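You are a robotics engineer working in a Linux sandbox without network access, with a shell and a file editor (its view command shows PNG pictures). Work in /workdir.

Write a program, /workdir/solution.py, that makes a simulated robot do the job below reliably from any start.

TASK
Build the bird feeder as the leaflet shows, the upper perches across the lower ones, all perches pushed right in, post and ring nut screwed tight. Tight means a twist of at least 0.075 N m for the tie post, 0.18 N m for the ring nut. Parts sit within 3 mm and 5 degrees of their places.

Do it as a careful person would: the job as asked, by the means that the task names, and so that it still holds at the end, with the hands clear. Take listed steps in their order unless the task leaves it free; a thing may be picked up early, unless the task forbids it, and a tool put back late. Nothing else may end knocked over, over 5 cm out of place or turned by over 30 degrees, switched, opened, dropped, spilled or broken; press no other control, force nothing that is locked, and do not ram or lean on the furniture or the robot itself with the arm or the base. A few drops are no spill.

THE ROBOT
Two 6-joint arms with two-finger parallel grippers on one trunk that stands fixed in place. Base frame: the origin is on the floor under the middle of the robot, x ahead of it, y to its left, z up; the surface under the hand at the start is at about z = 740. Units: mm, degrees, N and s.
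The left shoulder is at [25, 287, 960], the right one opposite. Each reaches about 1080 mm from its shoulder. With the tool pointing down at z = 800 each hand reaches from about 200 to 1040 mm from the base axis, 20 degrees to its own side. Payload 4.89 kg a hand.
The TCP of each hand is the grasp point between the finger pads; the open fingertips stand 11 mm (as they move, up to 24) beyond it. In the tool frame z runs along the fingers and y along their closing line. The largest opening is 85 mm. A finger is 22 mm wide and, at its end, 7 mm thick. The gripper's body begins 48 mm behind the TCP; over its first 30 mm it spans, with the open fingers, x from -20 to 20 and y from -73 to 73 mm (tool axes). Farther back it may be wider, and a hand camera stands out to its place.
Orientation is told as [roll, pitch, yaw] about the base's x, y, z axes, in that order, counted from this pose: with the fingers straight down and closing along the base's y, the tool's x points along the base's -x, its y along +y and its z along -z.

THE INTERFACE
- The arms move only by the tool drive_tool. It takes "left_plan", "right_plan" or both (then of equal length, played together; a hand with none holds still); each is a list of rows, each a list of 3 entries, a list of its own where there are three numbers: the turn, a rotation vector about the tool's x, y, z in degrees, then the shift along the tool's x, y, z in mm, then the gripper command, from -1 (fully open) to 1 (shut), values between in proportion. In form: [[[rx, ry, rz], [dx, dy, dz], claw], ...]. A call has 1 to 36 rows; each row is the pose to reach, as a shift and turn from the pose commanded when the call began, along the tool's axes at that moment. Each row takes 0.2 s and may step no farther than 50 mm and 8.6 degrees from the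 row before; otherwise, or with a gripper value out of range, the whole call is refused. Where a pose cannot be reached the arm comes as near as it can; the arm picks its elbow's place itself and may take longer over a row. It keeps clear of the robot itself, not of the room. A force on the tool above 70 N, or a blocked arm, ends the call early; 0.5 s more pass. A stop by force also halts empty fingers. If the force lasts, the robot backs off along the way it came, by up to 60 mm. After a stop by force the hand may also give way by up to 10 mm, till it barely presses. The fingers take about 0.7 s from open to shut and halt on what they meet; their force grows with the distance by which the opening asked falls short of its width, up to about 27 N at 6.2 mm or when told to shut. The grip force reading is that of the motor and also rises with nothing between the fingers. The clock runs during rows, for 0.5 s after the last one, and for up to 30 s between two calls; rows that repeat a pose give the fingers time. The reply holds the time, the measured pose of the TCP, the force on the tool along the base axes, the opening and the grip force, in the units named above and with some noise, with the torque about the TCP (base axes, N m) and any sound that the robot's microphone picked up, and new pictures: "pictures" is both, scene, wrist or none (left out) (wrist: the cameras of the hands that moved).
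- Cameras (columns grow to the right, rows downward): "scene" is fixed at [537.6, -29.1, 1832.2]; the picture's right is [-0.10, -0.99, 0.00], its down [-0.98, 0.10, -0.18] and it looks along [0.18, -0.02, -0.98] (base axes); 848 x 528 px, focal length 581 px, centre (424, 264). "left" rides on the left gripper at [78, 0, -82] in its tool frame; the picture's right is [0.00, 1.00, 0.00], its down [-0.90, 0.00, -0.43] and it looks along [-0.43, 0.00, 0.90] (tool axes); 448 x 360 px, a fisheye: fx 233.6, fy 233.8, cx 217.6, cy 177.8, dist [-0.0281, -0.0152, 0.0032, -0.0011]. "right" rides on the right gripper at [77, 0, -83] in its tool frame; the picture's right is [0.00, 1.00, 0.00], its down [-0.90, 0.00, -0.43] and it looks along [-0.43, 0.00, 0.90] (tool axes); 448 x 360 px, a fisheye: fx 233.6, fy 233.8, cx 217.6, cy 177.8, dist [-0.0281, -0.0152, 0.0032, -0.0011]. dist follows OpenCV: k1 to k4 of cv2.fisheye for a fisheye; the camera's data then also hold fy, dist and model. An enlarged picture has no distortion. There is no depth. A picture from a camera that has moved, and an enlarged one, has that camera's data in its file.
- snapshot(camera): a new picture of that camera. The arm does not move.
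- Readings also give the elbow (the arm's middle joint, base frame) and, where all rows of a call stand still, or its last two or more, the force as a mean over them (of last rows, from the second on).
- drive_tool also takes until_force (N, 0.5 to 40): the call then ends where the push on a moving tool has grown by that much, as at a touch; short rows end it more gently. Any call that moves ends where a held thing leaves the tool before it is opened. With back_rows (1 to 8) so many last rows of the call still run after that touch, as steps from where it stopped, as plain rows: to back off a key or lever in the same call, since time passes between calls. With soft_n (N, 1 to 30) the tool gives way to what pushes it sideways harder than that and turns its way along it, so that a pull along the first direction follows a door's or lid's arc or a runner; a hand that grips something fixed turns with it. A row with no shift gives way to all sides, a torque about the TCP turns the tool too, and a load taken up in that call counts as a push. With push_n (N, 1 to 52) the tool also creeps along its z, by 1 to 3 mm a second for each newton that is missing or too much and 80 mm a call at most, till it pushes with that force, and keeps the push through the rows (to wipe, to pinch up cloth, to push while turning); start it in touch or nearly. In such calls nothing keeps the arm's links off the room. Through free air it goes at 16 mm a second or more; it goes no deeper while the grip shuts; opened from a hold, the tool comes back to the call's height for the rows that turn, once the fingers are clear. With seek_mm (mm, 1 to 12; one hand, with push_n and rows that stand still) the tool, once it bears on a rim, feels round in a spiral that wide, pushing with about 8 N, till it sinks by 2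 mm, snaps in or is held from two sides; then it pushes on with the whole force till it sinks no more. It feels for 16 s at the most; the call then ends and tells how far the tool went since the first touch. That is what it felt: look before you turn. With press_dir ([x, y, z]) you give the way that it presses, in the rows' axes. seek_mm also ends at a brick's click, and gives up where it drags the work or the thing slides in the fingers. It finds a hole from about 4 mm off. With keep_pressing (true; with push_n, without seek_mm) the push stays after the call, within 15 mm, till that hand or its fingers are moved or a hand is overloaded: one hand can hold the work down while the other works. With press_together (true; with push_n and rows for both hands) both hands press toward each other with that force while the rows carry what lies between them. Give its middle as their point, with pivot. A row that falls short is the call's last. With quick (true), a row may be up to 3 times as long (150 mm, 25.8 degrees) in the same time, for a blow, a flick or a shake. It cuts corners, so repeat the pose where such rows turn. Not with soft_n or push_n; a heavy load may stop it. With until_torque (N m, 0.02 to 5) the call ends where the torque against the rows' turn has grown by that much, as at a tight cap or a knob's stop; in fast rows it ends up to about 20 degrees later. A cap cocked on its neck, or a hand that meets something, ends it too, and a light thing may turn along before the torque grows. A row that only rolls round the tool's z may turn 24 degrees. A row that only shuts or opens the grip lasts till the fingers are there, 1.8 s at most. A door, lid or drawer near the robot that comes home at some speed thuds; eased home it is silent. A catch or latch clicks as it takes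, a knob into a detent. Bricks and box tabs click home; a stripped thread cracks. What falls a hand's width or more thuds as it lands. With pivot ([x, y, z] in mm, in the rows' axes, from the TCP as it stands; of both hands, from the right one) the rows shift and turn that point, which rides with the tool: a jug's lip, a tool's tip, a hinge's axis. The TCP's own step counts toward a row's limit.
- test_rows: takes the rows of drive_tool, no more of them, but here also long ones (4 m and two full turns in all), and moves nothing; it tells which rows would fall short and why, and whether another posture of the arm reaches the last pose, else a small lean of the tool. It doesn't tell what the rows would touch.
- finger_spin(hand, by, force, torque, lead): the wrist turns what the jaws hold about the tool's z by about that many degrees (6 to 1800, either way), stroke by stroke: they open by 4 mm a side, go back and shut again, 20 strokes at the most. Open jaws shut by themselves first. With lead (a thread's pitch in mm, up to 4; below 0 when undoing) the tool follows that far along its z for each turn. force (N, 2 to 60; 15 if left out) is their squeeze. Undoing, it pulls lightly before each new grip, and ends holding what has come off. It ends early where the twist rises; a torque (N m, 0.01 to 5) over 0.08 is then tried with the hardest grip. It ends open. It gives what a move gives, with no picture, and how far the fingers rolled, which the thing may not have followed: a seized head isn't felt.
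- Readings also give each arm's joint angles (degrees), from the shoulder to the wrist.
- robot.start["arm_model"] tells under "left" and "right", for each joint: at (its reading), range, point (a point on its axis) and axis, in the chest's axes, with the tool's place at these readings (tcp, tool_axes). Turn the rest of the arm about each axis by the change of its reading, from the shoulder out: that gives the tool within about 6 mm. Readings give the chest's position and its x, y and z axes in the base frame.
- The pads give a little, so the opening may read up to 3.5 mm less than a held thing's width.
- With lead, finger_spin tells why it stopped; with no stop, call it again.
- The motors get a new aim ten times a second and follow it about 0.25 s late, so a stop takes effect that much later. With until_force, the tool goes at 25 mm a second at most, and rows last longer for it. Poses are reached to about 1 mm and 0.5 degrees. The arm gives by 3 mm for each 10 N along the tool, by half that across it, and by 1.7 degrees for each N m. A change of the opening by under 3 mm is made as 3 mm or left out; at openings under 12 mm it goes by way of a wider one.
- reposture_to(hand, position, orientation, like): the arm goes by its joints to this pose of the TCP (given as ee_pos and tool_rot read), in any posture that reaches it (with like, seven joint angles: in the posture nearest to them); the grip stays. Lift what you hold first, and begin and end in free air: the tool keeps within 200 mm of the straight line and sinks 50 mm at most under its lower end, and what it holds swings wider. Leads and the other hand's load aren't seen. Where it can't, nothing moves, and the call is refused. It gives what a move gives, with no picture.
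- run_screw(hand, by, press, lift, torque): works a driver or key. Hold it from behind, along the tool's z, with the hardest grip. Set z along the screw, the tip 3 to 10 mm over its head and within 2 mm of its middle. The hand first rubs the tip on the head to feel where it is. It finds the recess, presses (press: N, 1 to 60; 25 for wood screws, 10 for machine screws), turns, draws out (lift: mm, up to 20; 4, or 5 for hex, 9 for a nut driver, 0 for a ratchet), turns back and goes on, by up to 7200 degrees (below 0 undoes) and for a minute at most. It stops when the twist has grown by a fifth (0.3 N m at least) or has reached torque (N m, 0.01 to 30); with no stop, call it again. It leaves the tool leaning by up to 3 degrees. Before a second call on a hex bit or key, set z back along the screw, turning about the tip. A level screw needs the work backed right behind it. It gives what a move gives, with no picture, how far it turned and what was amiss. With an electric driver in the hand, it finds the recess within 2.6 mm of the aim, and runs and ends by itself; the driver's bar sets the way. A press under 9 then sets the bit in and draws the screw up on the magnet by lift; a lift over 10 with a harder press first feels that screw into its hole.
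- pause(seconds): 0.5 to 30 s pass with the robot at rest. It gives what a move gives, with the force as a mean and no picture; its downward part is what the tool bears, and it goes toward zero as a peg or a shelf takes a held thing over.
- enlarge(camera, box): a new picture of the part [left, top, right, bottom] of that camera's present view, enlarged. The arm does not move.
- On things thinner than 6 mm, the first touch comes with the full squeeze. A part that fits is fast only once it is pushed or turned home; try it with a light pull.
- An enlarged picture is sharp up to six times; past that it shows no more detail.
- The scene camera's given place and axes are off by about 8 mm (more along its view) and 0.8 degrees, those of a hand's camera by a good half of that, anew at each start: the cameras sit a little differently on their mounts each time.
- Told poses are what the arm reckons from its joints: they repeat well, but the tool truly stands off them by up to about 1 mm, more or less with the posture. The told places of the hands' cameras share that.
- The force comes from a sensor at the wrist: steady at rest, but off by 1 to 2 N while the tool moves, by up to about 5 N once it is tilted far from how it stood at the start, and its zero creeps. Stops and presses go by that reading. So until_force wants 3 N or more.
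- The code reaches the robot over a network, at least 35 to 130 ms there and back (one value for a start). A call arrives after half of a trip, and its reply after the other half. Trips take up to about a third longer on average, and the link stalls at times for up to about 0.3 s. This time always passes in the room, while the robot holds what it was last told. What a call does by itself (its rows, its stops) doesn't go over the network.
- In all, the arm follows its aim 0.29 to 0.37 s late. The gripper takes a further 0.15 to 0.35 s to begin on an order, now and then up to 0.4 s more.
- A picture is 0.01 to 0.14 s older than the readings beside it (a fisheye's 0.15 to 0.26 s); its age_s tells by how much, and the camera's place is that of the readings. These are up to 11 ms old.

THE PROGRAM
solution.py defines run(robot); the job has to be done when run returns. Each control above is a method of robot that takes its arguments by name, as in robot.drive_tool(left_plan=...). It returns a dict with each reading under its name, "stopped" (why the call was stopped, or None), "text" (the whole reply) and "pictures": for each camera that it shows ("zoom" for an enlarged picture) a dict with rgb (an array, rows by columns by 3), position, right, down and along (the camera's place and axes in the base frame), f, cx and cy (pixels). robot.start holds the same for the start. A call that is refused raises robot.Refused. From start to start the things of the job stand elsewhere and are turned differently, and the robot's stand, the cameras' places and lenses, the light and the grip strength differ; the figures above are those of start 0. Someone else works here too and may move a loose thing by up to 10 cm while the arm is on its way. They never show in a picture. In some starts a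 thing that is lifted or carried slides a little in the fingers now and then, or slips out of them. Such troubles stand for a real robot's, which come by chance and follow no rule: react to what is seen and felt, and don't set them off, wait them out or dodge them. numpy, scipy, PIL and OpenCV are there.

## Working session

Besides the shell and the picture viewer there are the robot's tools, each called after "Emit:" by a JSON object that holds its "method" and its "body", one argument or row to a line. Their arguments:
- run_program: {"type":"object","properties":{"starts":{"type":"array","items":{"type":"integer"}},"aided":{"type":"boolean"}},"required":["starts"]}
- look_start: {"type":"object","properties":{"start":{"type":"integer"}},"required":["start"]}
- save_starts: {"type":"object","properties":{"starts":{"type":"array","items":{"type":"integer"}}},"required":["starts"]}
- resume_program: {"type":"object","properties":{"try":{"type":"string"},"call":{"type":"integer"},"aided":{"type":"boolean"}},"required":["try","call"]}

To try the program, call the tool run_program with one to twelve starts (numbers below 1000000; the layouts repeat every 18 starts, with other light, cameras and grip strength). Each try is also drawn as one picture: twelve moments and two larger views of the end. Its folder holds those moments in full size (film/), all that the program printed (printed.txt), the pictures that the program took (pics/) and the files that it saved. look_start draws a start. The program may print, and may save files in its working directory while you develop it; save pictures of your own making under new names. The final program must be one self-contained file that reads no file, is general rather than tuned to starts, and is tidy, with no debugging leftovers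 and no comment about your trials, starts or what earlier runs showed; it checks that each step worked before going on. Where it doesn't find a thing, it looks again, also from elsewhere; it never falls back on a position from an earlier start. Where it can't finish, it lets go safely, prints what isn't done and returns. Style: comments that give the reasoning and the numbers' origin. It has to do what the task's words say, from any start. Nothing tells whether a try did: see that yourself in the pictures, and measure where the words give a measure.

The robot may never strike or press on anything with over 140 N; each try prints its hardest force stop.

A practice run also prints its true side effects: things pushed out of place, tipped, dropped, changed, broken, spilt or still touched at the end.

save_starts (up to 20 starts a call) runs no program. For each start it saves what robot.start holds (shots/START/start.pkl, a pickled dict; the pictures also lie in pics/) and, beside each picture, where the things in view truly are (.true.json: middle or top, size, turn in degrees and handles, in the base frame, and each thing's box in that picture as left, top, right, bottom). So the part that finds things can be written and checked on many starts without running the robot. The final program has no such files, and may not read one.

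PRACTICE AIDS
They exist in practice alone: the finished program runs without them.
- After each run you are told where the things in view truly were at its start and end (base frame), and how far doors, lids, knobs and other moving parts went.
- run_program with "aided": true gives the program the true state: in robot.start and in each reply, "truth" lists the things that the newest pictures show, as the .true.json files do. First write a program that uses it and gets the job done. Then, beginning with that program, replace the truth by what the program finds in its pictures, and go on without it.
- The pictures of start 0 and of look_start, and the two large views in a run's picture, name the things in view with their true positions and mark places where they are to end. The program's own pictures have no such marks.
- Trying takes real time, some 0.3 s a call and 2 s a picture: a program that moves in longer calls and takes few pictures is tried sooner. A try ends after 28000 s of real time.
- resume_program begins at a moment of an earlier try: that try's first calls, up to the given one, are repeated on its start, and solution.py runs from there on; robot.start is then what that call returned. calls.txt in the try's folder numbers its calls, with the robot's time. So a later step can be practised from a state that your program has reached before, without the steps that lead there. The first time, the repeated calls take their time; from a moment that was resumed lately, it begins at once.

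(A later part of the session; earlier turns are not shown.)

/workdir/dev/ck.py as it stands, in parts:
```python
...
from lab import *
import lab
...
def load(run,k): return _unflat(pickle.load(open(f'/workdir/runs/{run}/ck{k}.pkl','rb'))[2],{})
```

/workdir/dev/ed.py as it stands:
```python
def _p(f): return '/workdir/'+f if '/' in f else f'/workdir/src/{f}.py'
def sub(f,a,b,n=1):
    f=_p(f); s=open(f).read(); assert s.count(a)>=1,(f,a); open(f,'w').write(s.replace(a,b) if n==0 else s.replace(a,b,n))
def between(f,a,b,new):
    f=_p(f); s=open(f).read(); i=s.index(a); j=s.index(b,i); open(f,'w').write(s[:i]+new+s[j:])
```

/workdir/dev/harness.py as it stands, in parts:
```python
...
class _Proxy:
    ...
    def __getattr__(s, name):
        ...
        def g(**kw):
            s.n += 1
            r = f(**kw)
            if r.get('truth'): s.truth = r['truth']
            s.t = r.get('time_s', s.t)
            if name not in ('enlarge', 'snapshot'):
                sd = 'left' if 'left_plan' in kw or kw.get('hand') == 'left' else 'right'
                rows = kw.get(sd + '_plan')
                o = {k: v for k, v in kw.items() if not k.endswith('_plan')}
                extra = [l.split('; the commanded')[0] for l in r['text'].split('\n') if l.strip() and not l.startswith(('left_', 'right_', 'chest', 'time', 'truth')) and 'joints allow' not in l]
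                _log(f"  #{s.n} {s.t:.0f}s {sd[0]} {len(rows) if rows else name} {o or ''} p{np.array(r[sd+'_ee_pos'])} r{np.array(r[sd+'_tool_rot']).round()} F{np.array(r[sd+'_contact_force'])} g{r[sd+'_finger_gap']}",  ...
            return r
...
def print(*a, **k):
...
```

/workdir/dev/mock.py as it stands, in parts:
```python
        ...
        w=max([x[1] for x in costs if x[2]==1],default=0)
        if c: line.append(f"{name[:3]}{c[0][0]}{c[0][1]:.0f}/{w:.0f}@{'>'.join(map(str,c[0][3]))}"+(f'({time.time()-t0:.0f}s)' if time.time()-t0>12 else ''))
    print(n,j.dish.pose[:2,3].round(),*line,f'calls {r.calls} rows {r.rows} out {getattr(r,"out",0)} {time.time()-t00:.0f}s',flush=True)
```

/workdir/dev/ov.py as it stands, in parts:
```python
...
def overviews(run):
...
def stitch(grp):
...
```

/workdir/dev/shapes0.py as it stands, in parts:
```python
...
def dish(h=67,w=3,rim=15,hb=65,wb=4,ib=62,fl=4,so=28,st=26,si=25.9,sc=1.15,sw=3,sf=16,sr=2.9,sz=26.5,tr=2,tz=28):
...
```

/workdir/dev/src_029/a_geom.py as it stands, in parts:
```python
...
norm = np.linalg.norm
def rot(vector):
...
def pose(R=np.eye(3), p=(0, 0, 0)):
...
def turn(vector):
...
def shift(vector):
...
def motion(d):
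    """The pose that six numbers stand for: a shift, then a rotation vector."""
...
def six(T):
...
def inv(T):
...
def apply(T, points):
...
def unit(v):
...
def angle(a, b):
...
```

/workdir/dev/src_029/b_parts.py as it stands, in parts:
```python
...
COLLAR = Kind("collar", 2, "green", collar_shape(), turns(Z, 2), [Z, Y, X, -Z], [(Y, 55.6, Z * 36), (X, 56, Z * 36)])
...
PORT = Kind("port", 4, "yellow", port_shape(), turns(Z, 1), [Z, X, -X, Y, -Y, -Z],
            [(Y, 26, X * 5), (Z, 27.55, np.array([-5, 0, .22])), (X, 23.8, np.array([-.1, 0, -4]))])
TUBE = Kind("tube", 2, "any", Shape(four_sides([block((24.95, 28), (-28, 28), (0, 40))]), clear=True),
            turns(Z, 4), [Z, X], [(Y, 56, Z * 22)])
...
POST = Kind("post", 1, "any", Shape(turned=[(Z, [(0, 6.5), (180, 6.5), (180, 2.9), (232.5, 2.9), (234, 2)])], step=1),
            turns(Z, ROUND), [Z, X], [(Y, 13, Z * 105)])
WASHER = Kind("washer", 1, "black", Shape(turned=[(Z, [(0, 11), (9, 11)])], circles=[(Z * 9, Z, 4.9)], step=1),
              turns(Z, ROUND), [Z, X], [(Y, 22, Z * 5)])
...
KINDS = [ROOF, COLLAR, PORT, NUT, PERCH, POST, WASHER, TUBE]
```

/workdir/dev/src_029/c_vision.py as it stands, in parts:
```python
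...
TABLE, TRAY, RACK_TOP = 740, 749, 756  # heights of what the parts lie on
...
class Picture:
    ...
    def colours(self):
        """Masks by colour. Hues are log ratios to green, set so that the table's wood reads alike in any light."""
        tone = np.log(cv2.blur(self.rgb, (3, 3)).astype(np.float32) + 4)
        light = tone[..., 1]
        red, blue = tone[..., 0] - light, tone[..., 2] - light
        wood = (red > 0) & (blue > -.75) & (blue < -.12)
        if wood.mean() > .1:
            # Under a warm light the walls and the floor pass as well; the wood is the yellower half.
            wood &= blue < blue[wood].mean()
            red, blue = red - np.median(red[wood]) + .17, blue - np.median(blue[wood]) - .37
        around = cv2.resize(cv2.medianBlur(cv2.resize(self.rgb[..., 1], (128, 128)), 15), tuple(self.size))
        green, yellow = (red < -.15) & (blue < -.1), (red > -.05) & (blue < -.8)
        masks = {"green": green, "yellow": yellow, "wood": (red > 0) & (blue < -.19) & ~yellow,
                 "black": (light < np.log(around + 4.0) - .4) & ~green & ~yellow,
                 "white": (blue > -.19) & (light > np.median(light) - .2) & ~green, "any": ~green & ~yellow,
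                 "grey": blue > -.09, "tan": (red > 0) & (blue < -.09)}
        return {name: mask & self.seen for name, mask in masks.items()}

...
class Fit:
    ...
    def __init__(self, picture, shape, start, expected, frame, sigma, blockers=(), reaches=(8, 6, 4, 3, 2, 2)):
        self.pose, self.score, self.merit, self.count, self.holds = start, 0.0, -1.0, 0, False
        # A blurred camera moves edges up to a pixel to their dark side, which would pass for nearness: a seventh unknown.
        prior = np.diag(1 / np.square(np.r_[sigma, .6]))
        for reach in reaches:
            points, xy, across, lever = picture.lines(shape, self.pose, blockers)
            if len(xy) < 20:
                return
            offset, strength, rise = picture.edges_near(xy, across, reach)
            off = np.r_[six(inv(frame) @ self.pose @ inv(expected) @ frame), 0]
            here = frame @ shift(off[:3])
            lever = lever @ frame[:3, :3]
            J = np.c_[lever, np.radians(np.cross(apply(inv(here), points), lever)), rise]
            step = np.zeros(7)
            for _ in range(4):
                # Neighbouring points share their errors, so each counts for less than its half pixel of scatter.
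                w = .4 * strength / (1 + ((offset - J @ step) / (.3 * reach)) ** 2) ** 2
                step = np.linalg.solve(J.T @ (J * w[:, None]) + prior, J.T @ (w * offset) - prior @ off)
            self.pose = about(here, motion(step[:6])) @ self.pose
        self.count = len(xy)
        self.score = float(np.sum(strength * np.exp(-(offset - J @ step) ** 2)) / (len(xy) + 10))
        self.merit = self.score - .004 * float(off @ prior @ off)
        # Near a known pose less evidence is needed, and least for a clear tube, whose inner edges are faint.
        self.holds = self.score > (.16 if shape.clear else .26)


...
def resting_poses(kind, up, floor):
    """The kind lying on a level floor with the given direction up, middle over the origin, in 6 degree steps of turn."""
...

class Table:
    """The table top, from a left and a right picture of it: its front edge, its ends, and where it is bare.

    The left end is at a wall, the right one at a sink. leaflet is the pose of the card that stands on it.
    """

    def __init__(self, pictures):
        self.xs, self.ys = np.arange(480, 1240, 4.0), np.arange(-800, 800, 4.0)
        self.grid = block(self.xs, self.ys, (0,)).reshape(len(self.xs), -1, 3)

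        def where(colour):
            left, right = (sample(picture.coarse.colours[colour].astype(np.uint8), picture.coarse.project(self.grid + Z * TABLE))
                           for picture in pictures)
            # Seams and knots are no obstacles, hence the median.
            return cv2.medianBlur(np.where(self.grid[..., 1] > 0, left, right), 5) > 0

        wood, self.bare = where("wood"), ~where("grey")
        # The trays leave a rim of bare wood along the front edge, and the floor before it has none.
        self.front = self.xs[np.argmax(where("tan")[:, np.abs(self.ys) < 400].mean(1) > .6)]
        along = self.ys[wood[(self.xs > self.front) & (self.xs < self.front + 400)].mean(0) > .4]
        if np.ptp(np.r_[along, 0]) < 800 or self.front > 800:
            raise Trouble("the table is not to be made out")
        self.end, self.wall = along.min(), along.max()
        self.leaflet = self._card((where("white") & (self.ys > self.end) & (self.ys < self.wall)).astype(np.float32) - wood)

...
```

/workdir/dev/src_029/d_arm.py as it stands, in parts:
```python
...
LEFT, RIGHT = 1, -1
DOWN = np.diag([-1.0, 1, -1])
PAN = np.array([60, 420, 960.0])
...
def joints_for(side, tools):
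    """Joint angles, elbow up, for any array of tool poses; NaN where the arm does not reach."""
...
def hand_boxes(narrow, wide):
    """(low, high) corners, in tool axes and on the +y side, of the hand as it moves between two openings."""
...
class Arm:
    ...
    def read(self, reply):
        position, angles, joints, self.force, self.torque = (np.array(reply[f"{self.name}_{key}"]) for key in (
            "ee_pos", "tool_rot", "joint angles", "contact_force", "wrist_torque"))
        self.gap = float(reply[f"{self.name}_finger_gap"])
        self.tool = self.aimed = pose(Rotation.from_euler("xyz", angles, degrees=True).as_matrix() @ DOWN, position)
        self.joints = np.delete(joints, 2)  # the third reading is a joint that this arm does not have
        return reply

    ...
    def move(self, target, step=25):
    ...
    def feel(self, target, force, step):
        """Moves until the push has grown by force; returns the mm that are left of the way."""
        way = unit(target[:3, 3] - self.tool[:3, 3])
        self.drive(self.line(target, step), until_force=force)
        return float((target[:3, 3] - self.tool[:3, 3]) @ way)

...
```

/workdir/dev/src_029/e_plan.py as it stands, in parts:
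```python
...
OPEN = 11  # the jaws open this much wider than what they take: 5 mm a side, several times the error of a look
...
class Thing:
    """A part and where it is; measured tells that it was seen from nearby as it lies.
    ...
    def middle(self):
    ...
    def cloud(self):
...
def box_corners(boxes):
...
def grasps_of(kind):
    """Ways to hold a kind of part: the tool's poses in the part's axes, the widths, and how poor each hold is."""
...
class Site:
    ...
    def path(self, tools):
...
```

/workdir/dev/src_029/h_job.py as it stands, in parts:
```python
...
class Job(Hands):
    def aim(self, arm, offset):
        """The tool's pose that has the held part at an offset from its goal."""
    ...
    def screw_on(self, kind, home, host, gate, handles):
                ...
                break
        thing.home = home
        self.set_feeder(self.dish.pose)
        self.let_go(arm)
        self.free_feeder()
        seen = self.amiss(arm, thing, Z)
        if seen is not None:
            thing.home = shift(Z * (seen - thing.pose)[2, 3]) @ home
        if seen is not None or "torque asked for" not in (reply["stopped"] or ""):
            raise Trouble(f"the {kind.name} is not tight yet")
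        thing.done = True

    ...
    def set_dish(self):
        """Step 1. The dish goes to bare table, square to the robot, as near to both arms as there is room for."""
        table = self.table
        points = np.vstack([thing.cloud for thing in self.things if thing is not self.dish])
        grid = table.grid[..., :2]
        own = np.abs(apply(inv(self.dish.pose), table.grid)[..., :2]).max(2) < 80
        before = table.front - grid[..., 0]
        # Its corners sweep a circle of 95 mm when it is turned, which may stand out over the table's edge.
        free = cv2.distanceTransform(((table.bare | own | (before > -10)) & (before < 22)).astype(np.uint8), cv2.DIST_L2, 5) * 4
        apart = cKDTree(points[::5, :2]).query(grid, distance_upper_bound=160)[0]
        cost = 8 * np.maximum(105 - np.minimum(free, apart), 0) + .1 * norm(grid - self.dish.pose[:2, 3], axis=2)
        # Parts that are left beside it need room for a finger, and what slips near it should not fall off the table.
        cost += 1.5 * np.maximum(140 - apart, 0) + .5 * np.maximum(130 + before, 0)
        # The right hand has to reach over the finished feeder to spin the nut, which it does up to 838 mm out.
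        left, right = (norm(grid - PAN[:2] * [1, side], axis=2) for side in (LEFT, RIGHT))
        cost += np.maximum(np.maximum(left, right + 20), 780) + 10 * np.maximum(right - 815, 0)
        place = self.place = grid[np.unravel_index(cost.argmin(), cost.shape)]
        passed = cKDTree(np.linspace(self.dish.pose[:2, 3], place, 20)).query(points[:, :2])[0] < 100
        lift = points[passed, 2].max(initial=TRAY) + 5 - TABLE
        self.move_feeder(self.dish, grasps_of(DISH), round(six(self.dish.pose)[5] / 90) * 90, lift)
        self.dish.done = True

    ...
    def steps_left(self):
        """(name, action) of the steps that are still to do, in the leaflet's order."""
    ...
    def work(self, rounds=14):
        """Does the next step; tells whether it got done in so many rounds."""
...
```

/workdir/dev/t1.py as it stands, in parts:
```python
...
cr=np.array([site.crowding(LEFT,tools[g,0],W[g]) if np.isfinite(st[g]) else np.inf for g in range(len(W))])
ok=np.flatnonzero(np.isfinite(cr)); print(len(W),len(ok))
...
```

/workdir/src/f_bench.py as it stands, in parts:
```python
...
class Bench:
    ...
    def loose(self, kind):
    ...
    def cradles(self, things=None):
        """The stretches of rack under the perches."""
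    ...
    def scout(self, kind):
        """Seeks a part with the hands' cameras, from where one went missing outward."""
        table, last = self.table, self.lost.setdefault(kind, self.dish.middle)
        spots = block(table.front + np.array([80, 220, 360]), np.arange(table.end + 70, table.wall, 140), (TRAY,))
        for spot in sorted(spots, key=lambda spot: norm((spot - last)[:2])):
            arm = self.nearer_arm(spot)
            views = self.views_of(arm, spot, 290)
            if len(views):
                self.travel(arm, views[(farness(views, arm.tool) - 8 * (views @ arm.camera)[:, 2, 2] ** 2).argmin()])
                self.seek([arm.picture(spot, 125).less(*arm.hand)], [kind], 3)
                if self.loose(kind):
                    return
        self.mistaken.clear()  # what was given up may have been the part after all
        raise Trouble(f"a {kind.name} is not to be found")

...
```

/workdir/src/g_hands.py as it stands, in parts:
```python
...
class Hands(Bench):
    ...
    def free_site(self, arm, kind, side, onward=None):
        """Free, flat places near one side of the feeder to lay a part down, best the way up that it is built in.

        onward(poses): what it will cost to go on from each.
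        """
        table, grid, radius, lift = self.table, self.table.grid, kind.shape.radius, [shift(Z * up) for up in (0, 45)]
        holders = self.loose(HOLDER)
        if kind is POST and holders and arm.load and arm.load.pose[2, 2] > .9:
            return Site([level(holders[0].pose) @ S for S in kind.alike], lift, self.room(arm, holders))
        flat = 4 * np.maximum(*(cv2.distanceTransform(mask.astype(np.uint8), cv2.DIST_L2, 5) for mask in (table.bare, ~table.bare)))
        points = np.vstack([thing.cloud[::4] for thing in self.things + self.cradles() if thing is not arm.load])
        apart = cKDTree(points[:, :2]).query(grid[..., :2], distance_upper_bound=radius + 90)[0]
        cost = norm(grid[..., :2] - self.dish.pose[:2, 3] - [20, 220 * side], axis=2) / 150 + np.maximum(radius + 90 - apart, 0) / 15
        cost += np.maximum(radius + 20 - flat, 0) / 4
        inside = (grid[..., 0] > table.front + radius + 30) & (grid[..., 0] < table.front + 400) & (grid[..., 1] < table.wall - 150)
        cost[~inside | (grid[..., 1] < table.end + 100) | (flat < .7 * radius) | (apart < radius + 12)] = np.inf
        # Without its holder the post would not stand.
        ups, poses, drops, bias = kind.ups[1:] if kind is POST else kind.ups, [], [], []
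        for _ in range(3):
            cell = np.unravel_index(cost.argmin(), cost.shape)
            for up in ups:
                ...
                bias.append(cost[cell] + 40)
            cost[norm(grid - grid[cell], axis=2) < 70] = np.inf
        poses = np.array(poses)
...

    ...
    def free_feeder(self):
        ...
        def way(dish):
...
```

```bash
cd /workdir/dev && cat >> t1.py <<'E'
    for g in ok[::2]:
        T=tl[g,0]; low=apply(T,box_corners(hand_boxes(W[g],W[g]+OPEN)))[:,2].min()
        print('   ',g,W[g],round(poor[g]+st[g]+cr[g],1),T[:3,2],T[:3,0],round(low,1),joints_for(LEFT,ls.path(T))[[0,1,-1],2:].round().tolist())
E
python3 t1.py | cut -c1-220 | tail -33
```

```text
pose [845.83  19.72 753.68   0.02  -0.11 -99.75] floor 740.1030595144781 strain ok 0
    79 26.0 4.0 [ 0.05  0.25 -0.97] [-0.16 -0.95 -0.26] 734.2 [[nan, nan, nan, nan], [24.0, 96.0, 105.0, 104.0], [21.0, 92.0, 105.0, 104.0]]
    81 26.0 3.6 [ 0.05  0.25 -0.97] [-0.16 -0.95 -0.26] 736.4 [[nan, nan, nan, nan], [24.0, 96.0, 105.0, 104.0], [21.0, 91.0, 105.0, 104.0]]
    83 26.0 4.7 [ 0.05  0.25 -0.97] [-0.16 -0.95 -0.26] 729.6 [[15.0, 87.0, 104.0, 105.0], [24.0, 97.0, 105.0, 104.0], [22.0, 92.0, 105.0, 104.0]]
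    85 26.0 3.6 [ 0.05  0.25 -0.97] [-0.16 -0.95 -0.26] 741.0 [[nan, nan, nan, nan], [23.0, 95.0, 105.0, 104.0], [20.0, 91.0, 105.0, 104.0]]
    87 26.0 4.1 [ 0.05  0.25 -0.97] [-0.16 -0.95 -0.26] 746.2 [[nan, nan, nan, nan], [23.0, 95.0, 105.0, 104.0], [20.0, 90.0, 105.0, 104.0]]
    89 26.0 4.7 [ 0.09  0.49 -0.87] [0.15 0.85 0.5 ] 742.1 [[nan, nan, nan, nan], [nan, nan, nan, nan], [nan, nan, nan, nan]]
    91 26.0 4.6 [ 0.09  0.49 -0.87] [-0.15 -0.85 -0.5 ] 736.8 [[nan, nan, nan, nan], [nan, nan, nan, nan], [nan, nan, nan, nan]]
    93 26.0 4.3 [ 0.09  0.49 -0.87] [-0.15 -0.85 -0.5 ] 738.9 [[nan, nan, nan, nan], [nan, nan, nan, nan], [nan, nan, nan, nan]]
    95 26.0 5.7 [ 0.15  0.85 -0.5 ] [0.08 0.49 0.87] 736.5 [[nan, nan, nan, nan], [nan, nan, nan, nan], [nan, nan, nan, nan]]
    97 26.0 5.6 [ 0.15  0.85 -0.5 ] [-0.08 -0.49 -0.87] 696.3 [[nan, nan, nan, nan], [nan, nan, nan, nan], [nan, nan, nan, nan]]
pose [888.    -7.   753.68   0.     0.   -60.  ] floor 740.1331045077886 strain ok 0
    79 26.0 4.0 [-0.13  0.22 -0.97] [ 0.48 -0.84 -0.26] 734.2 [[nan, nan, nan, nan], [nan, nan, nan, nan], [nan, nan, nan, nan]]
    81 26.0 3.6 [-0.13  0.22 -0.97] [ 0.48 -0.84 -0.26] 736.5 [[nan, nan, nan, nan], [nan, nan, nan, nan], [nan, nan, nan, nan]]
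    83 26.0 4.7 [-0.13  0.22 -0.97] [ 0.48 -0.84 -0.26] 729.6 [[nan, nan, nan, nan], [nan, nan, nan, nan], [nan, nan, nan, nan]]
    85 26.0 3.6 [-0.13  0.22 -0.97] [ 0.48 -0.84 -0.26] 741.0 [[nan, nan, nan, nan], [nan, nan, nan, nan], [nan, nan, nan, nan]]
    87 26.0 4.1 [-0.13  0.22 -0.97] [ 0.48 -0.84 -0.26] 746.2 [[nan, nan, nan, nan], [nan, nan, nan, nan], [nan, nan, nan, nan]]
    89 26.0 4.7 [-0.25  0.43 -0.87] [-0.43  0.75  0.5 ] 742.1 [[nan, nan, nan, nan], [nan, nan, nan, nan], [nan, nan, nan, nan]]
    91 26.0 4.6 [-0.25  0.43 -0.87] [ 0.43 -0.75 -0.5 ] 736.9 [[nan, nan, nan, nan], [nan, nan, nan, nan], [nan, nan, nan, nan]]
    93 26.0 4.3 [-0.25  0.43 -0.87] [ 0.43 -0.75 -0.5 ] 738.9 [[nan, nan, nan, nan], [nan, nan, nan, nan], [nan, nan, nan, nan]]
    95 26.0 5.7 [-0.43  0.75 -0.5 ] [-0.25  0.43  0.87] 736.6 [[nan, nan, nan, nan], [nan, nan, nan, nan], [nan, nan, nan, nan]]
    97 26.0 5.6 [-0.43  0.75 -0.5 ] [ 0.25 -0.43 -0.87] 696.2 [[nan, nan, nan, nan], [nan, nan, nan, nan], [nan, nan, nan, nan]]
pose [888.    -7.   753.68   0.     0.    30.  ] floor 740.1331045077886 strain ok 0
    79 26.0 4.0 [-0.22 -0.13 -0.97] [ 0.84  0.48 -0.26] 734.2 [[nan, nan, nan, nan], [nan, nan, nan, nan], [nan, nan, nan, nan]]
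    81 26.0 3.6 [-0.22 -0.13 -0.97] [ 0.84  0.48 -0.26] 736.5 [[nan, nan, nan, nan], [nan, nan, nan, nan], [nan, nan, nan, nan]]
    83 26.0 4.7 [-0.22 -0.13 -0.97] [ 0.84  0.48 -0.26] 729.6 [[nan, nan, nan, nan], [nan, nan, nan, nan], [nan, nan, nan, nan]]
    85 26.0 3.6 [-0.22 -0.13 -0.97] [ 0.84  0.48 -0.26] 741.0 [[nan, nan, nan, nan], [nan, nan, nan, nan], [nan, nan, nan, nan]]
    87 26.0 4.1 [-0.22 -0.13 -0.97] [ 0.84  0.48 -0.26] 746.2 [[nan, nan, nan, nan], [nan, nan, nan, nan], [nan, nan, nan, nan]]
    89 26.0 4.7 [-0.43 -0.25 -0.87] [-0.75 -0.43  0.5 ] 742.1 [[nan, nan, nan, nan], [nan, nan, nan, nan], [nan, nan, nan, nan]]
    91 26.0 4.6 [-0.43 -0.25 -0.87] [ 0.75  0.43 -0.5 ] 736.9 [[nan, nan, nan, nan], [nan, nan, nan, nan], [nan, nan, nan, nan]]
    93 26.0 4.3 [-0.43 -0.25 -0.87] [ 0.75  0.43 -0.5 ] 738.9 [[nan, nan, nan, nan], [nan, nan, nan, nan], [nan, nan, nan, nan]]
    95 26.0 5.7 [-0.75 -0.43 -0.5 ] [-0.43 -0.25  0.87] 736.6 [[nan, nan, nan, nan], [nan, nan, nan, nan], [nan, nan, nan, nan]]
    97 26.0 5.6 [-0.75 -0.43 -0.5 ] [ 0.43  0.25 -0.87] 696.2 [[nan, nan, nan, nan], [nan, nan, nan, nan], [nan, nan, nan, nan]]
```

```bash
cd /workdir && cat > dev/e1.py <<'E'
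exec(open('/workdir/dev/ed.py').read())
sub('b_parts','''            [(Y, 26, X * 5), (Z, 27.55,''','''            [(Y, 26, X * 5), (Y, 30, X * -7), (Z, 27.55,''')
sub('c_vision','''"tan": (red > 0) & (blue < -.09)}''','''"tan": (red > 0) & (blue < -.09) & ~yellow}''')
sub('c_vision','''        wood, self.bare = where("wood"), ~where("grey")
''','''        wood, tan, grey = where("wood"), where("tan"), where("grey")  # tan takes in the wood's glossy stripes
        # Under a part there is whichever shows nearest to it, wood or tray.
        self.bare = cv2.medianBlur((depth_in(~tan) < depth_in(~grey)).astype(np.uint8), 7) > 0
''')
sub('c_vision','''np.argmax(where("tan")[:,''','''np.argmax(tan[:,''')
sub('c_vision','''class Table:''','''def depth_in(mask):
    """For each cell of the table's grid, how many mm it lies inside a mask."""
    return 4 * cv2.distanceTransform(mask.astype(np.uint8), cv2.DIST_L2, 5)


class Table:''')
sub('g_hands','''        flat = 4 * np.maximum(*(cv2.distanceTransform(mask.astype(np.uint8), cv2.DIST_L2, 5) for mask in (table.bare, ~table.bare)))
''','''        flat = np.maximum(depth_in(table.bare), depth_in(~table.bare))
''')
sub('h_job','''cv2.distanceTransform(((table.bare | own | (before > -10)) & (before < 22)).astype(np.uint8), cv2.DIST_L2, 5) * 4''','''depth_in((table.bare | own | (before > -10)) & (before < 22))''')
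sub('g_hands','''        cost += np.maximum(radius + 20 - flat, 0) / 4
''','''        # Farther out than 750 mm, an arm cannot lean its hand every way.
        cost += np.maximum(radius + 20 - flat, 0) / 4 + np.maximum(norm(grid[..., :2] - PAN[:2] * [1, side], axis=2) - 750, 0) / 30
''')
sub('g_hands','''        for _ in range(3):
            cell =''','''        for _ in range(4):
            cell =''')
sub('g_hands','''cost[norm(grid - grid[cell], axis=2) < 70] = np.inf''','''cost[norm(grid - grid[cell], axis=2) < 90] = np.inf''')
E
python3 dev/e1.py; cat > dev/relay.py <<'E'
"""relay.py RUN STEP [n] [seed]: planning only; the step's part is dropped every way up at random places"""
from ck import *
import lab, traceback, builtins
lab._log=lambda *a:None
class Rob:
    class Refused(Exception): pass
    def __init__(s,j):
        s.job=j; s.w={}; s.rep={'stopped':None}
        for a in j.arms: s.put(a.name,a.side,a.tool,a.gap)
    def put(s,nm,sd,T,g):
        q=joints_for(sd,T); q=np.nan_to_num(q)
        s.rep.update({nm+'_ee_pos':T[:3,3],nm+'_tool_rot':Rotation.from_matrix(T[:3,:3]@DOWN).as_euler('xyz',degrees=True),nm+'_finger_gap':g,nm+'_joint angles':np.insert(q,2,0),nm+'_contact_force':np.zeros(3),nm+'_wrist_torque':np.zeros(3)})
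    def drive_tool(s,**kw):
        nm='left' if 'left_plan' in kw else 'right'; sd=1 if nm=='left' else -1
        T0=pose(Rotation.from_euler('xyz',s.rep[nm+'_tool_rot'],degrees=True).as_matrix()@DOWN,s.rep[nm+'_ee_pos']); P=T0
        for r,d,c in kw[nm+'_plan']:
            T=T0@pose(rot(r),d); D=six(inv(P)@T); assert norm(D[:3])<=50 and norm(D[3:])<=8.6,D; P=T
        a=s.job.left if sd==1 else s.job.right
        if kw.get('until_force') and a.load and a.load.home is None:
            L=T@a.hold; low=apply(L,a.load.kind.shape.corners)[:,2].min(); fl=floor_at(s.job,apply(L,a.load.kind.shape.middle))
            if low<fl: T=shift(Z*(fl-low))@T
        T=T@motion(RNG.normal(0,[.3,.3,.3,.2,.2,.2]))
        g=(1-c)*42.5; s.put(nm,sd,T,g if g>0 else s.w[nm]); return dict(s.rep)
    def finger_spin(s,**k): return {**s.rep,"stopped":"torque asked for","text":""}
    def pause(s,**k): return dict(s.rep)
def floor_at(j,p):
    t=j.table; return TABLE if t.bare[int((p[0]-t.xs[0])/4),int((p[1]-t.ys[0])/4)] else TRAY
class M(Job):
    def amiss(s,*a): return None
    def push_in(s,arm,*a): arm.move(s.aim(arm,Z*0))
    def scout(s,kind): raise KeyError('given up')
    def survey(s): pass
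    def look_at_part(s,arm,t): t.measured=True
    def look_at_feeder(s,*a): pass
    def look_at_dish(s,*a): pass
    def look_at_load(s,*a): pass
    def close_on(s,arm,tool,width): s.robot.w[arm.name]=width; Job.close_on(s,arm,tool,width)
    def lay(s,arm,site=None):
        t=arm.load; Job.lay(s,arm,site); s.trace.append(f"{arm.name[0]}{t.pose[2,:3].round().astype(int).tolist()}@{t.middle[:2].round().astype(int).tolist()}".replace(' ',''))
RNG=np.random.default_rng(int(sys.argv[4]) if len(sys.argv)>4 else 0)
run,step=sys.argv[1],int(sys.argv[2]); n=int(sys.argv[3]) if len(sys.argv)>3 else 1
from ov import overviews,stitch
table=Table([stitch(g) for g in overviews(run)[2:4]])
name=load(run,step).steps_left()[0][0]; kind=[k for k in KINDS if name.startswith(k.name)][0]
ups=kind.ups[1:] if kind is POST else kind.ups
for up in ups*n:
    j=load(run,step); j.__class__=M; j.table.bare=table.bare; j.robot=Rob(j); j.trace=[]
    for a in j.arms: a.robot=j.robot
    if j.steadying: j.free_feeder()
    j.things+=j.cradles()
    for t in j.loose(kind): j.things.remove(t)
    pts=np.vstack([t.cloud[::3] for t in j.things]); tree=cKDTree(pts[:,:2]); side=1 if kind in (PORT,COLLAR,TUBE) else -1
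    while True:
        p=np.array([j.table.front+RNG.uniform(40,330),j.dish.middle[1]+side*RNG.uniform(-100,420),0])
        T=shift(p)@turn(Z*RNG.uniform(0,360))@resting_poses(kind,up,floor_at(j,p))[0]; t=Thing(kind,T)
        if tree.query(t.cloud[:,:2])[0].min()>15 and t.cloud[:,0].min()>j.table.front: break
    j.things.append(t); t0=time.time(); msgs=[]; lab.print=lambda *a: msgs.append(a[0][:70])
    try: ok=j.work(8)
    except KeyError: ok=False
    print('ok  ' if ok else 'FAIL',name,up.round(1),(p[:2]).round(),round(six(T)[5]),' '.join(j.trace),msgs or '',f'{time.time()-t0:.0f}s',flush=True)
E
cd dev; (timeout 560 python3 relay.py 029_start150 11 2 > r1.txt 2>&1 &  timeout 560 python3 relay.py 029_start147 11 2 1 > r2.txt 2>&1; wait); cat r1.txt r2.txt | cut -c1-230
```

```text
ok   port 4 [0. 0. 1.] [853. -74.] 15 l[0,0,1]@[740,272]  17s
ok   port 4 [1. 0. 0.] [ 820. -168.] -5 r[1,0,0]@[728,96]  13s
ok   port 4 [-1. -0. -0.] [791.  -8.] 56 l[0,0,1]@[740,272]  14s
ok   port 4 [0. 1. 0.] [ 862. -211.] 51 r[0,1,0]@[685,348] l[0,0,1]@[741,272]  25s
ok   port 4 [-0. -1. -0.] [875. 154.] -87 l[1,0,0]@[739,272]  14s
ok   port 4 [-0. -0. -1.] [800. 278.] 0 l[0,-1,0]@[684,348] l[0,0,1]@[740,272]  26s
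ok   port 4 [0. 0. 1.] [709. 289.] -46   2s
ok   port 4 [1. 0. 0.] [949. -61.] -76 r[1,0,0]@[740,272]  13s
ok   port 4 [-1. -0. -0.] [ 820. -199.] -14 r[-1,0,0]@[740,272] l[0,0,1]@[740,272]  26s
ok   port 4 [0. 1. 0.] [850.  83.] 96 l[1,0,0]@[740,271]  12s
ok   port 4 [-0. -1. -0.] [830.  14.] -79 l[0,-1,0]@[741,272] l[1,0,0]@[740,272]  22s
ok   port 4 [-0. -0. -1.] [707. 159.] 0 l[1,0,0]@[684,348]  13s
ok   port 4 [0. 0. 1.] [764. 387.] 52   5s
ok   port 4 [1. 0. 0.] [707. 193.] -8   1s
ok   port 4 [-1. -0. -0.] [834.  69.] 37 l[-1,0,0]@[752,252] l[0,0,1]@[752,252]  26s
ok   port 4 [0. 1. 0.] [827. -39.] 89 r[0,1,0]@[752,252] l[0,0,1]@[684,312]  28s
ok   port 4 [-0. -1. -0.] [ 898. -103.] 115 r[0,0,1]@[684,312]  15s
ok   port 4 [-0. -0. -1.] [756. 395.] 0 l[1,0,0]@[752,252]  13s
ok   port 4 [0. 0. 1.] [761. 196.] -168   2s
ok   port 4 [1. 0. 0.] [805. 186.] -65   1s
ok   port 4 [-1. -0. -0.] [789. 191.] 119 l[0,0,1]@[752,252]  15s
ok   port 4 [0. 1. 0.] [741. 124.] 66 l[1,0,0]@[752,252]  13s
ok   port 4 [-0. -1. -0.] [864. -35.] -97 r[1,0,0]@[684,312]  14s
ok   port 4 [-0. -0. -1.] [834. 383.] 0 l[0,1,0]@[752,252] l[0,0,1]@[752,252]  28s
```

```bash
cd /workdir/dev; ( (for a in "029_start145 2 3" "029_start145 9 2" "029_start148 3 1" "029_start148 14 3" "029_start145 4 1"; do timeout 280 python3 relay.py $a; done) > r1.txt 2>&1 &  (for a in "029_start148 15 3" "029_start145 16 3" "029_start148 17 1" "029_start145 12 3" "029_start148 6 3" "027_start118 17 1"; do timeout 280 python3 relay.py $a; done) > r2.txt 2>&1; wait); cat r1.txt r2.txt | cut -c1-250
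```

```text
FAIL post [1. 0. 0.] [917.  97.] -75  ['post: no post can be taken'] 6s
FAIL post [1. 0. 0.] [ 738. -347.] 63  ['post: no post can be taken'] 5s
FAIL post [1. 0. 0.] [ 762. -402.] -61  ['post: no post can be taken'] 4s
ok   collar 2 [0. 0. 1.] [853.  63.] 15   3s
ok   collar 2 [0. 1. 0.] [957. 417.] 120 l[0,1,0]@[776,252]  13s
ok   collar 2 [1. 0. 0.] [920. 253.] 127 l[1,0,0]@[776,252]  13s
ok   collar 2 [-0. -0. -1.] [673. 225.] 0 l[-1,0,0]@[776,253]  13s
ok   collar 2 [0. 0. 1.] [672. 174.] 66   2s
ok   collar 2 [0. 1. 0.] [839.  -9.] 24   1s
ok   collar 2 [1. 0. 0.] [676. 269.] 61   1s
ok   collar 2 [-0. -0. -1.] [892. 317.] 0 l[-1,0,0]@[868,376]  12s
ok   collar 1 [0. 0. 1.] [887. 336.] 1   3s
ok   collar 1 [0. 1. 0.] [874. 340.] 124   1s
ok   collar 1 [1. 0. 0.] [900. 219.] 87 l[1,0,0]@[688,153]  11s
ok   collar 1 [-0. -0. -1.] [904. 392.] 0 l[-1,0,0]@[688,152]  12s
ok   tube 2 [0. 0. 1.] [621. 339.] -31   2s
ok   tube 2 [1. 0. 0.] [822. 401.] 32   1s
ok   tube 2 [0. 0. 1.] [872. 182.] 124   1s
ok   tube 2 [1. 0. 0.] [710. 433.] -61   1s
ok   tube 2 [0. 0. 1.] [620. 287.] -102   1s
ok   tube 2 [1. 0. 0.] [841.   5.] -112 l[1,0,0]@[708,284]  10s
ok   port 1 [0. 0. 1.] [853.  54.] 15 l[0,0,1]@[692,504]  16s
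ok   port 1 [1. 0. 0.] [952. 221.] 87 l[1,0,0]@[692,504]  14s
ok   port 1 [-1. -0. -0.] [781. 157.] -49 l[0,0,1]@[712,260]  15s
ok   port 1 [0. 1. 0.] [928. 153.] -68 l[0,0,1]@[712,260]  13s
ok   port 1 [-0. -1. -0.] [671. 398.] 66 l[0,0,1]@[712,260]  14s
ok   port 1 [-0. -0. -1.] [874.  92.] 0 r[1,0,0]@[712,260]  14s
ok   roof [0. 0. 1.] [ 887. -308.] 1   2s
FAIL roof [-0. -0. -1.] [ 874. -311.] 0  ['roof: no roof can be taken'] 2s
ok   roof [0. 0. 1.] [ 896. -176.] 93   1s
FAIL roof [-0. -0. -1.] [ 881. -282.] 0  ['roof: no roof can be taken'] 2s
ok   roof [0. 0. 1.] [848. -51.] -73   1s
FAIL roof [-0. -0. -1.] [ 904. -364.] 0  ['roof: no roof can be taken'] 2s
ok   washer [0. 0. 1.] [853. -20.] 15   4s
ok   washer [1. 0. 0.] [836. -35.] -89 l[0,0,1]@[748,-272]  15s
ok   washer [0. 0. 1.] [ 715. -230.] 114   1s
FAIL washer [1. 0. 0.] [ 792. -100.] -110 r[1,0,0]@[748,-272] r[1,0,0]@[748,-272] r[1,0,0]@[748,-272] r[0,0,1]@[748,-271]  56s
FAIL washer [0. 0. 1.] [675. -75.] 170  ['washer: no washer can be taken'] 7s
FAIL washer [1. 0. 0.] [859.  76.] -111  ['washer: no washer can be taken'] 7s
ok   ring nut [ 1.   0.  -0.3] [801. -24.] 10 r[1,0,0]@[664,-292]  38s
ok   ring nut [ 0.9  0.4 -0.3] [905. -66.] 43   6s
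ok   ring nut [ 0.9 -0.4 -0.3] [813. -76.] -98 r[1,0,0]@[664,-292]  35s
ok   ring nut [ 0.6  0.8 -0.1] [ 829. -323.] 85   6s
ok   ring nut [ 0.6 -0.8 -0.1] [883. -59.] -63 r[1,-1,0]@[664,-292]  33s
ok   ring nut [0. 1. 0.] [844. -36.] 16   6s
ok   ring nut [0. 0. 1.] [776. 102.] 75 l[0,0,1]@[664,-292]  33s
ok   perch 3 [0. 0. 1.] [853. -27.] 15   5s
ok   perch 3 [0. 0. 1.] [ 738. -348.] 81   2s
ok   perch 3 [0. 0. 1.] [ 762. -404.] -79   1s
ok   perch 1 [0. 0. 1.] [ 792. -267.] -164   3s
ok   perch 1 [0. 0. 1.] [ 896. -180.] 93   3s
ok   perch 1 [0. 0. 1.] [ 848. -138.] -67   2s
Traceback (most recent call last):
  File "/workdir/dev/relay.py", line 58, in <module>
    try: ok=j.work(8)
            ~~~~~~^^^
  File "/workdir/src/h_job.py", line 325, in work
    self.steps_left()[0][1]()
    ~~~~~~~~~~~~~~~~~~~~~~~^^
  File "/workdir/src/h_job.py", line 270, in fit_nut
    self.screw_on(NUT, shift(Z * 240), self.built(WASHER)[0], POST_TOP - 240, self.built(COLLAR) + self.built(TUBE))
    ~~~~~~~~~~~~~^^^^^^^^^^^^^^^^^^^^^^^^^^^^^^^^^^^^^^^^^^^^^^^^^^^^^^^^^^^^^^^^^^^^^^^^^^^^^^^^^^^^^^^^^^^^^^^^^^^
  File "/workdir/src/h_job.py", line 153, in screw_on
    if not self.put_on(kind, [shift(Z * THREAD) @ home], host, 0, gate - THREAD, [arm], 3.7):
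           ~~~~~~~~~~~^^^^^^^^^^^^^^^^^^^^^^^^^^^^^^^^^^^^^^^^^^^^^^^^^^^^^^^^^^^^^^^^^^^^^^
  File "/workdir/src/h_job.py", line 86, in put_on
    arm = self.bring(kind, homes, Z, max(entry, gate) + 15, arms)
  File "/workdir/src/h_job.py", line 28, in bring
    arm, plan = self.fetch(kind, arms, site_for)
                ~~~~~~~~~~^^^^^^^^^^^^^^^^^^^^^^
  File "/workdir/src/g_hands.py", line 171, in fetch
    if not self.take(kind, self.arms, relay_site):
           ~~~~~~~~~^^^^^^^^^^^^^^^^^^^^^^^^^^^^^
  File "/workdir/src/g_hands.py", line 132, in take
    self.mistaken += [(kind, thing.middle)] * (len(self.shunned) - misgrips)
    ^^^^^^^^^^^^^
AttributeError: 'M' object has no attribute 'mistaken'
```

```bash
cd /workdir/dev && cat > t1.py <<'E'
from ck import *
import collections
G=grasps_of(POST); holds,W,poor=G
print(len(W)); c=collections.defaultdict(list)
for h,p in zip(holds,poor): c[round(angle(h[:3,2],-Z))].append((h,p))
for k,v in sorted(c.items()):
    # lying with -x up ... lowest finger point relative to the axis, for the side that the tool comes from
    lows=[]
    for h,p in v:
        up=unit(-h[:3,2]*[1,1,0]) if k%180 else X
        lows.append(((apply(h,box_corners(hand_boxes(13,24)))@up).min(),p))
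    lows.sort(reverse=True); print(k,len(v),np.round(lows[:8:2],1).tolist())
G=grasps_of(WASHER); holds,W,poor=G
c=collections.defaultdict(list)
for h,p in zip(holds,poor): c[round(angle(h[:3,2],-Z))].append((apply(h,box_corners(hand_boxes(22,33)))[:,2].min(),p))
for k,v in sorted(c.items()): print(k,len(v),np.round(sorted(v,reverse=True)[:12:3],1).tolist())
E
python3 t1.py
```

```text
898
45 76 [[-8.5, 2.9], [-10.2, 2.4], [-10.2, 2.9], [-11.8, 2.2]]
60 136 [[-8.1, 3.0], [-8.1, 3.0], [-9.1, 3.3], [-9.1, 3.3]]
75 140 [[-6.3, 3.7], [-6.3, 3.7], [-6.7, 2.9], [-6.7, 2.9]]
90 136 [[-3.4, 3.4], [-3.4, 3.4], [-3.4, 3.2], [-3.4, 3.4]]
105 140 [[-6.3, 3.7], [-6.3, 3.7], [-6.7, 2.9], [-6.7, 2.9]]
120 140 [[-8.1, 3.0], [-8.1, 3.0], [-9.1, 3.3], [-9.1, 3.3]]
135 102 [[-8.5, 2.9], [-10.2, 2.4], [-10.2, 2.9], [-11.8, 2.2]]
150 28 [[-7.1, 3.4], [-8.3, 2.9], [-10.9, 3.1], [-12.1, 2.8]]
0 72 [[1.3, 5.2], [-0.7, 4.5], [-0.7, 4.0], [-2.7, 4.1]]
15 156 [[-0.4, 5.6], [-0.4, 5.6], [-1.4, 5.1], [-2.3, 4.5]]
30 156 [[-1.7, 5.5], [-1.7, 5.5], [-3.4, 4.5], [-3.7, 5.0]]
45 156 [[-2.6, 5.4], [-4.0, 4.5], [-5.4, 4.1], [-6.8, 4.1]]
60 156 [[-2.9, 5.4], [-3.9, 4.4], [-5.9, 4.1], [-6.4, 4.9]]
75 156 [[-22.8, 5.4], [-23.3, 4.4], [-24.3, 4.1], [-24.8, 4.1]]
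90 156 [[-50.0, 5.5], [-50.0, 5.0], [-50.0, 4.3], [-50.0, 4.1]]
105 156 [[-80.2, 5.5], [-80.7, 5.2], [-81.8, 4.7], [-82.3, 4.5]]
120 152 [[-104.6, 5.5], [-105.6, 5.3], [-106.6, 5.0], [-107.1, 5.3]]
135 152 [[-121.6, 5.5], [-121.6, 5.5], [-123.0, 5.3], [-124.4, 5.0]]
150 152 [[-131.8, 5.5], [-133.2, 5.5], [-135.0, 5.3], [-135.2, 5.0]]
165 152 [[-136.2, 5.5], [-138.1, 5.2], [-139.0, 5.5], [-140.1, 5.0]]
180 76 [[-131.0, 5.5], [-133.0, 5.2], [-135.0, 5.5], [-135.0, 5.0]]
```

```bash
cd /workdir && ls && wc -l src/*.py && ls runs | tail -8
```

```text
build.py
data
dev
lg
pics
runs
shots
solution.py
src
start0
tab.py
   199 src/a_geom.py
    85 src/b_parts.py
   455 src/c_vision.py
   206 src/d_arm.py
   290 src/e_plan.py
   343 src/f_bench.py
   240 src/g_hands.py
   331 src/h_job.py
    10 src/i_run.py
  2159 total
028_start134
028_start135
028_start136
028_start137
029_start145
029_start147
029_start148
029_start150
```

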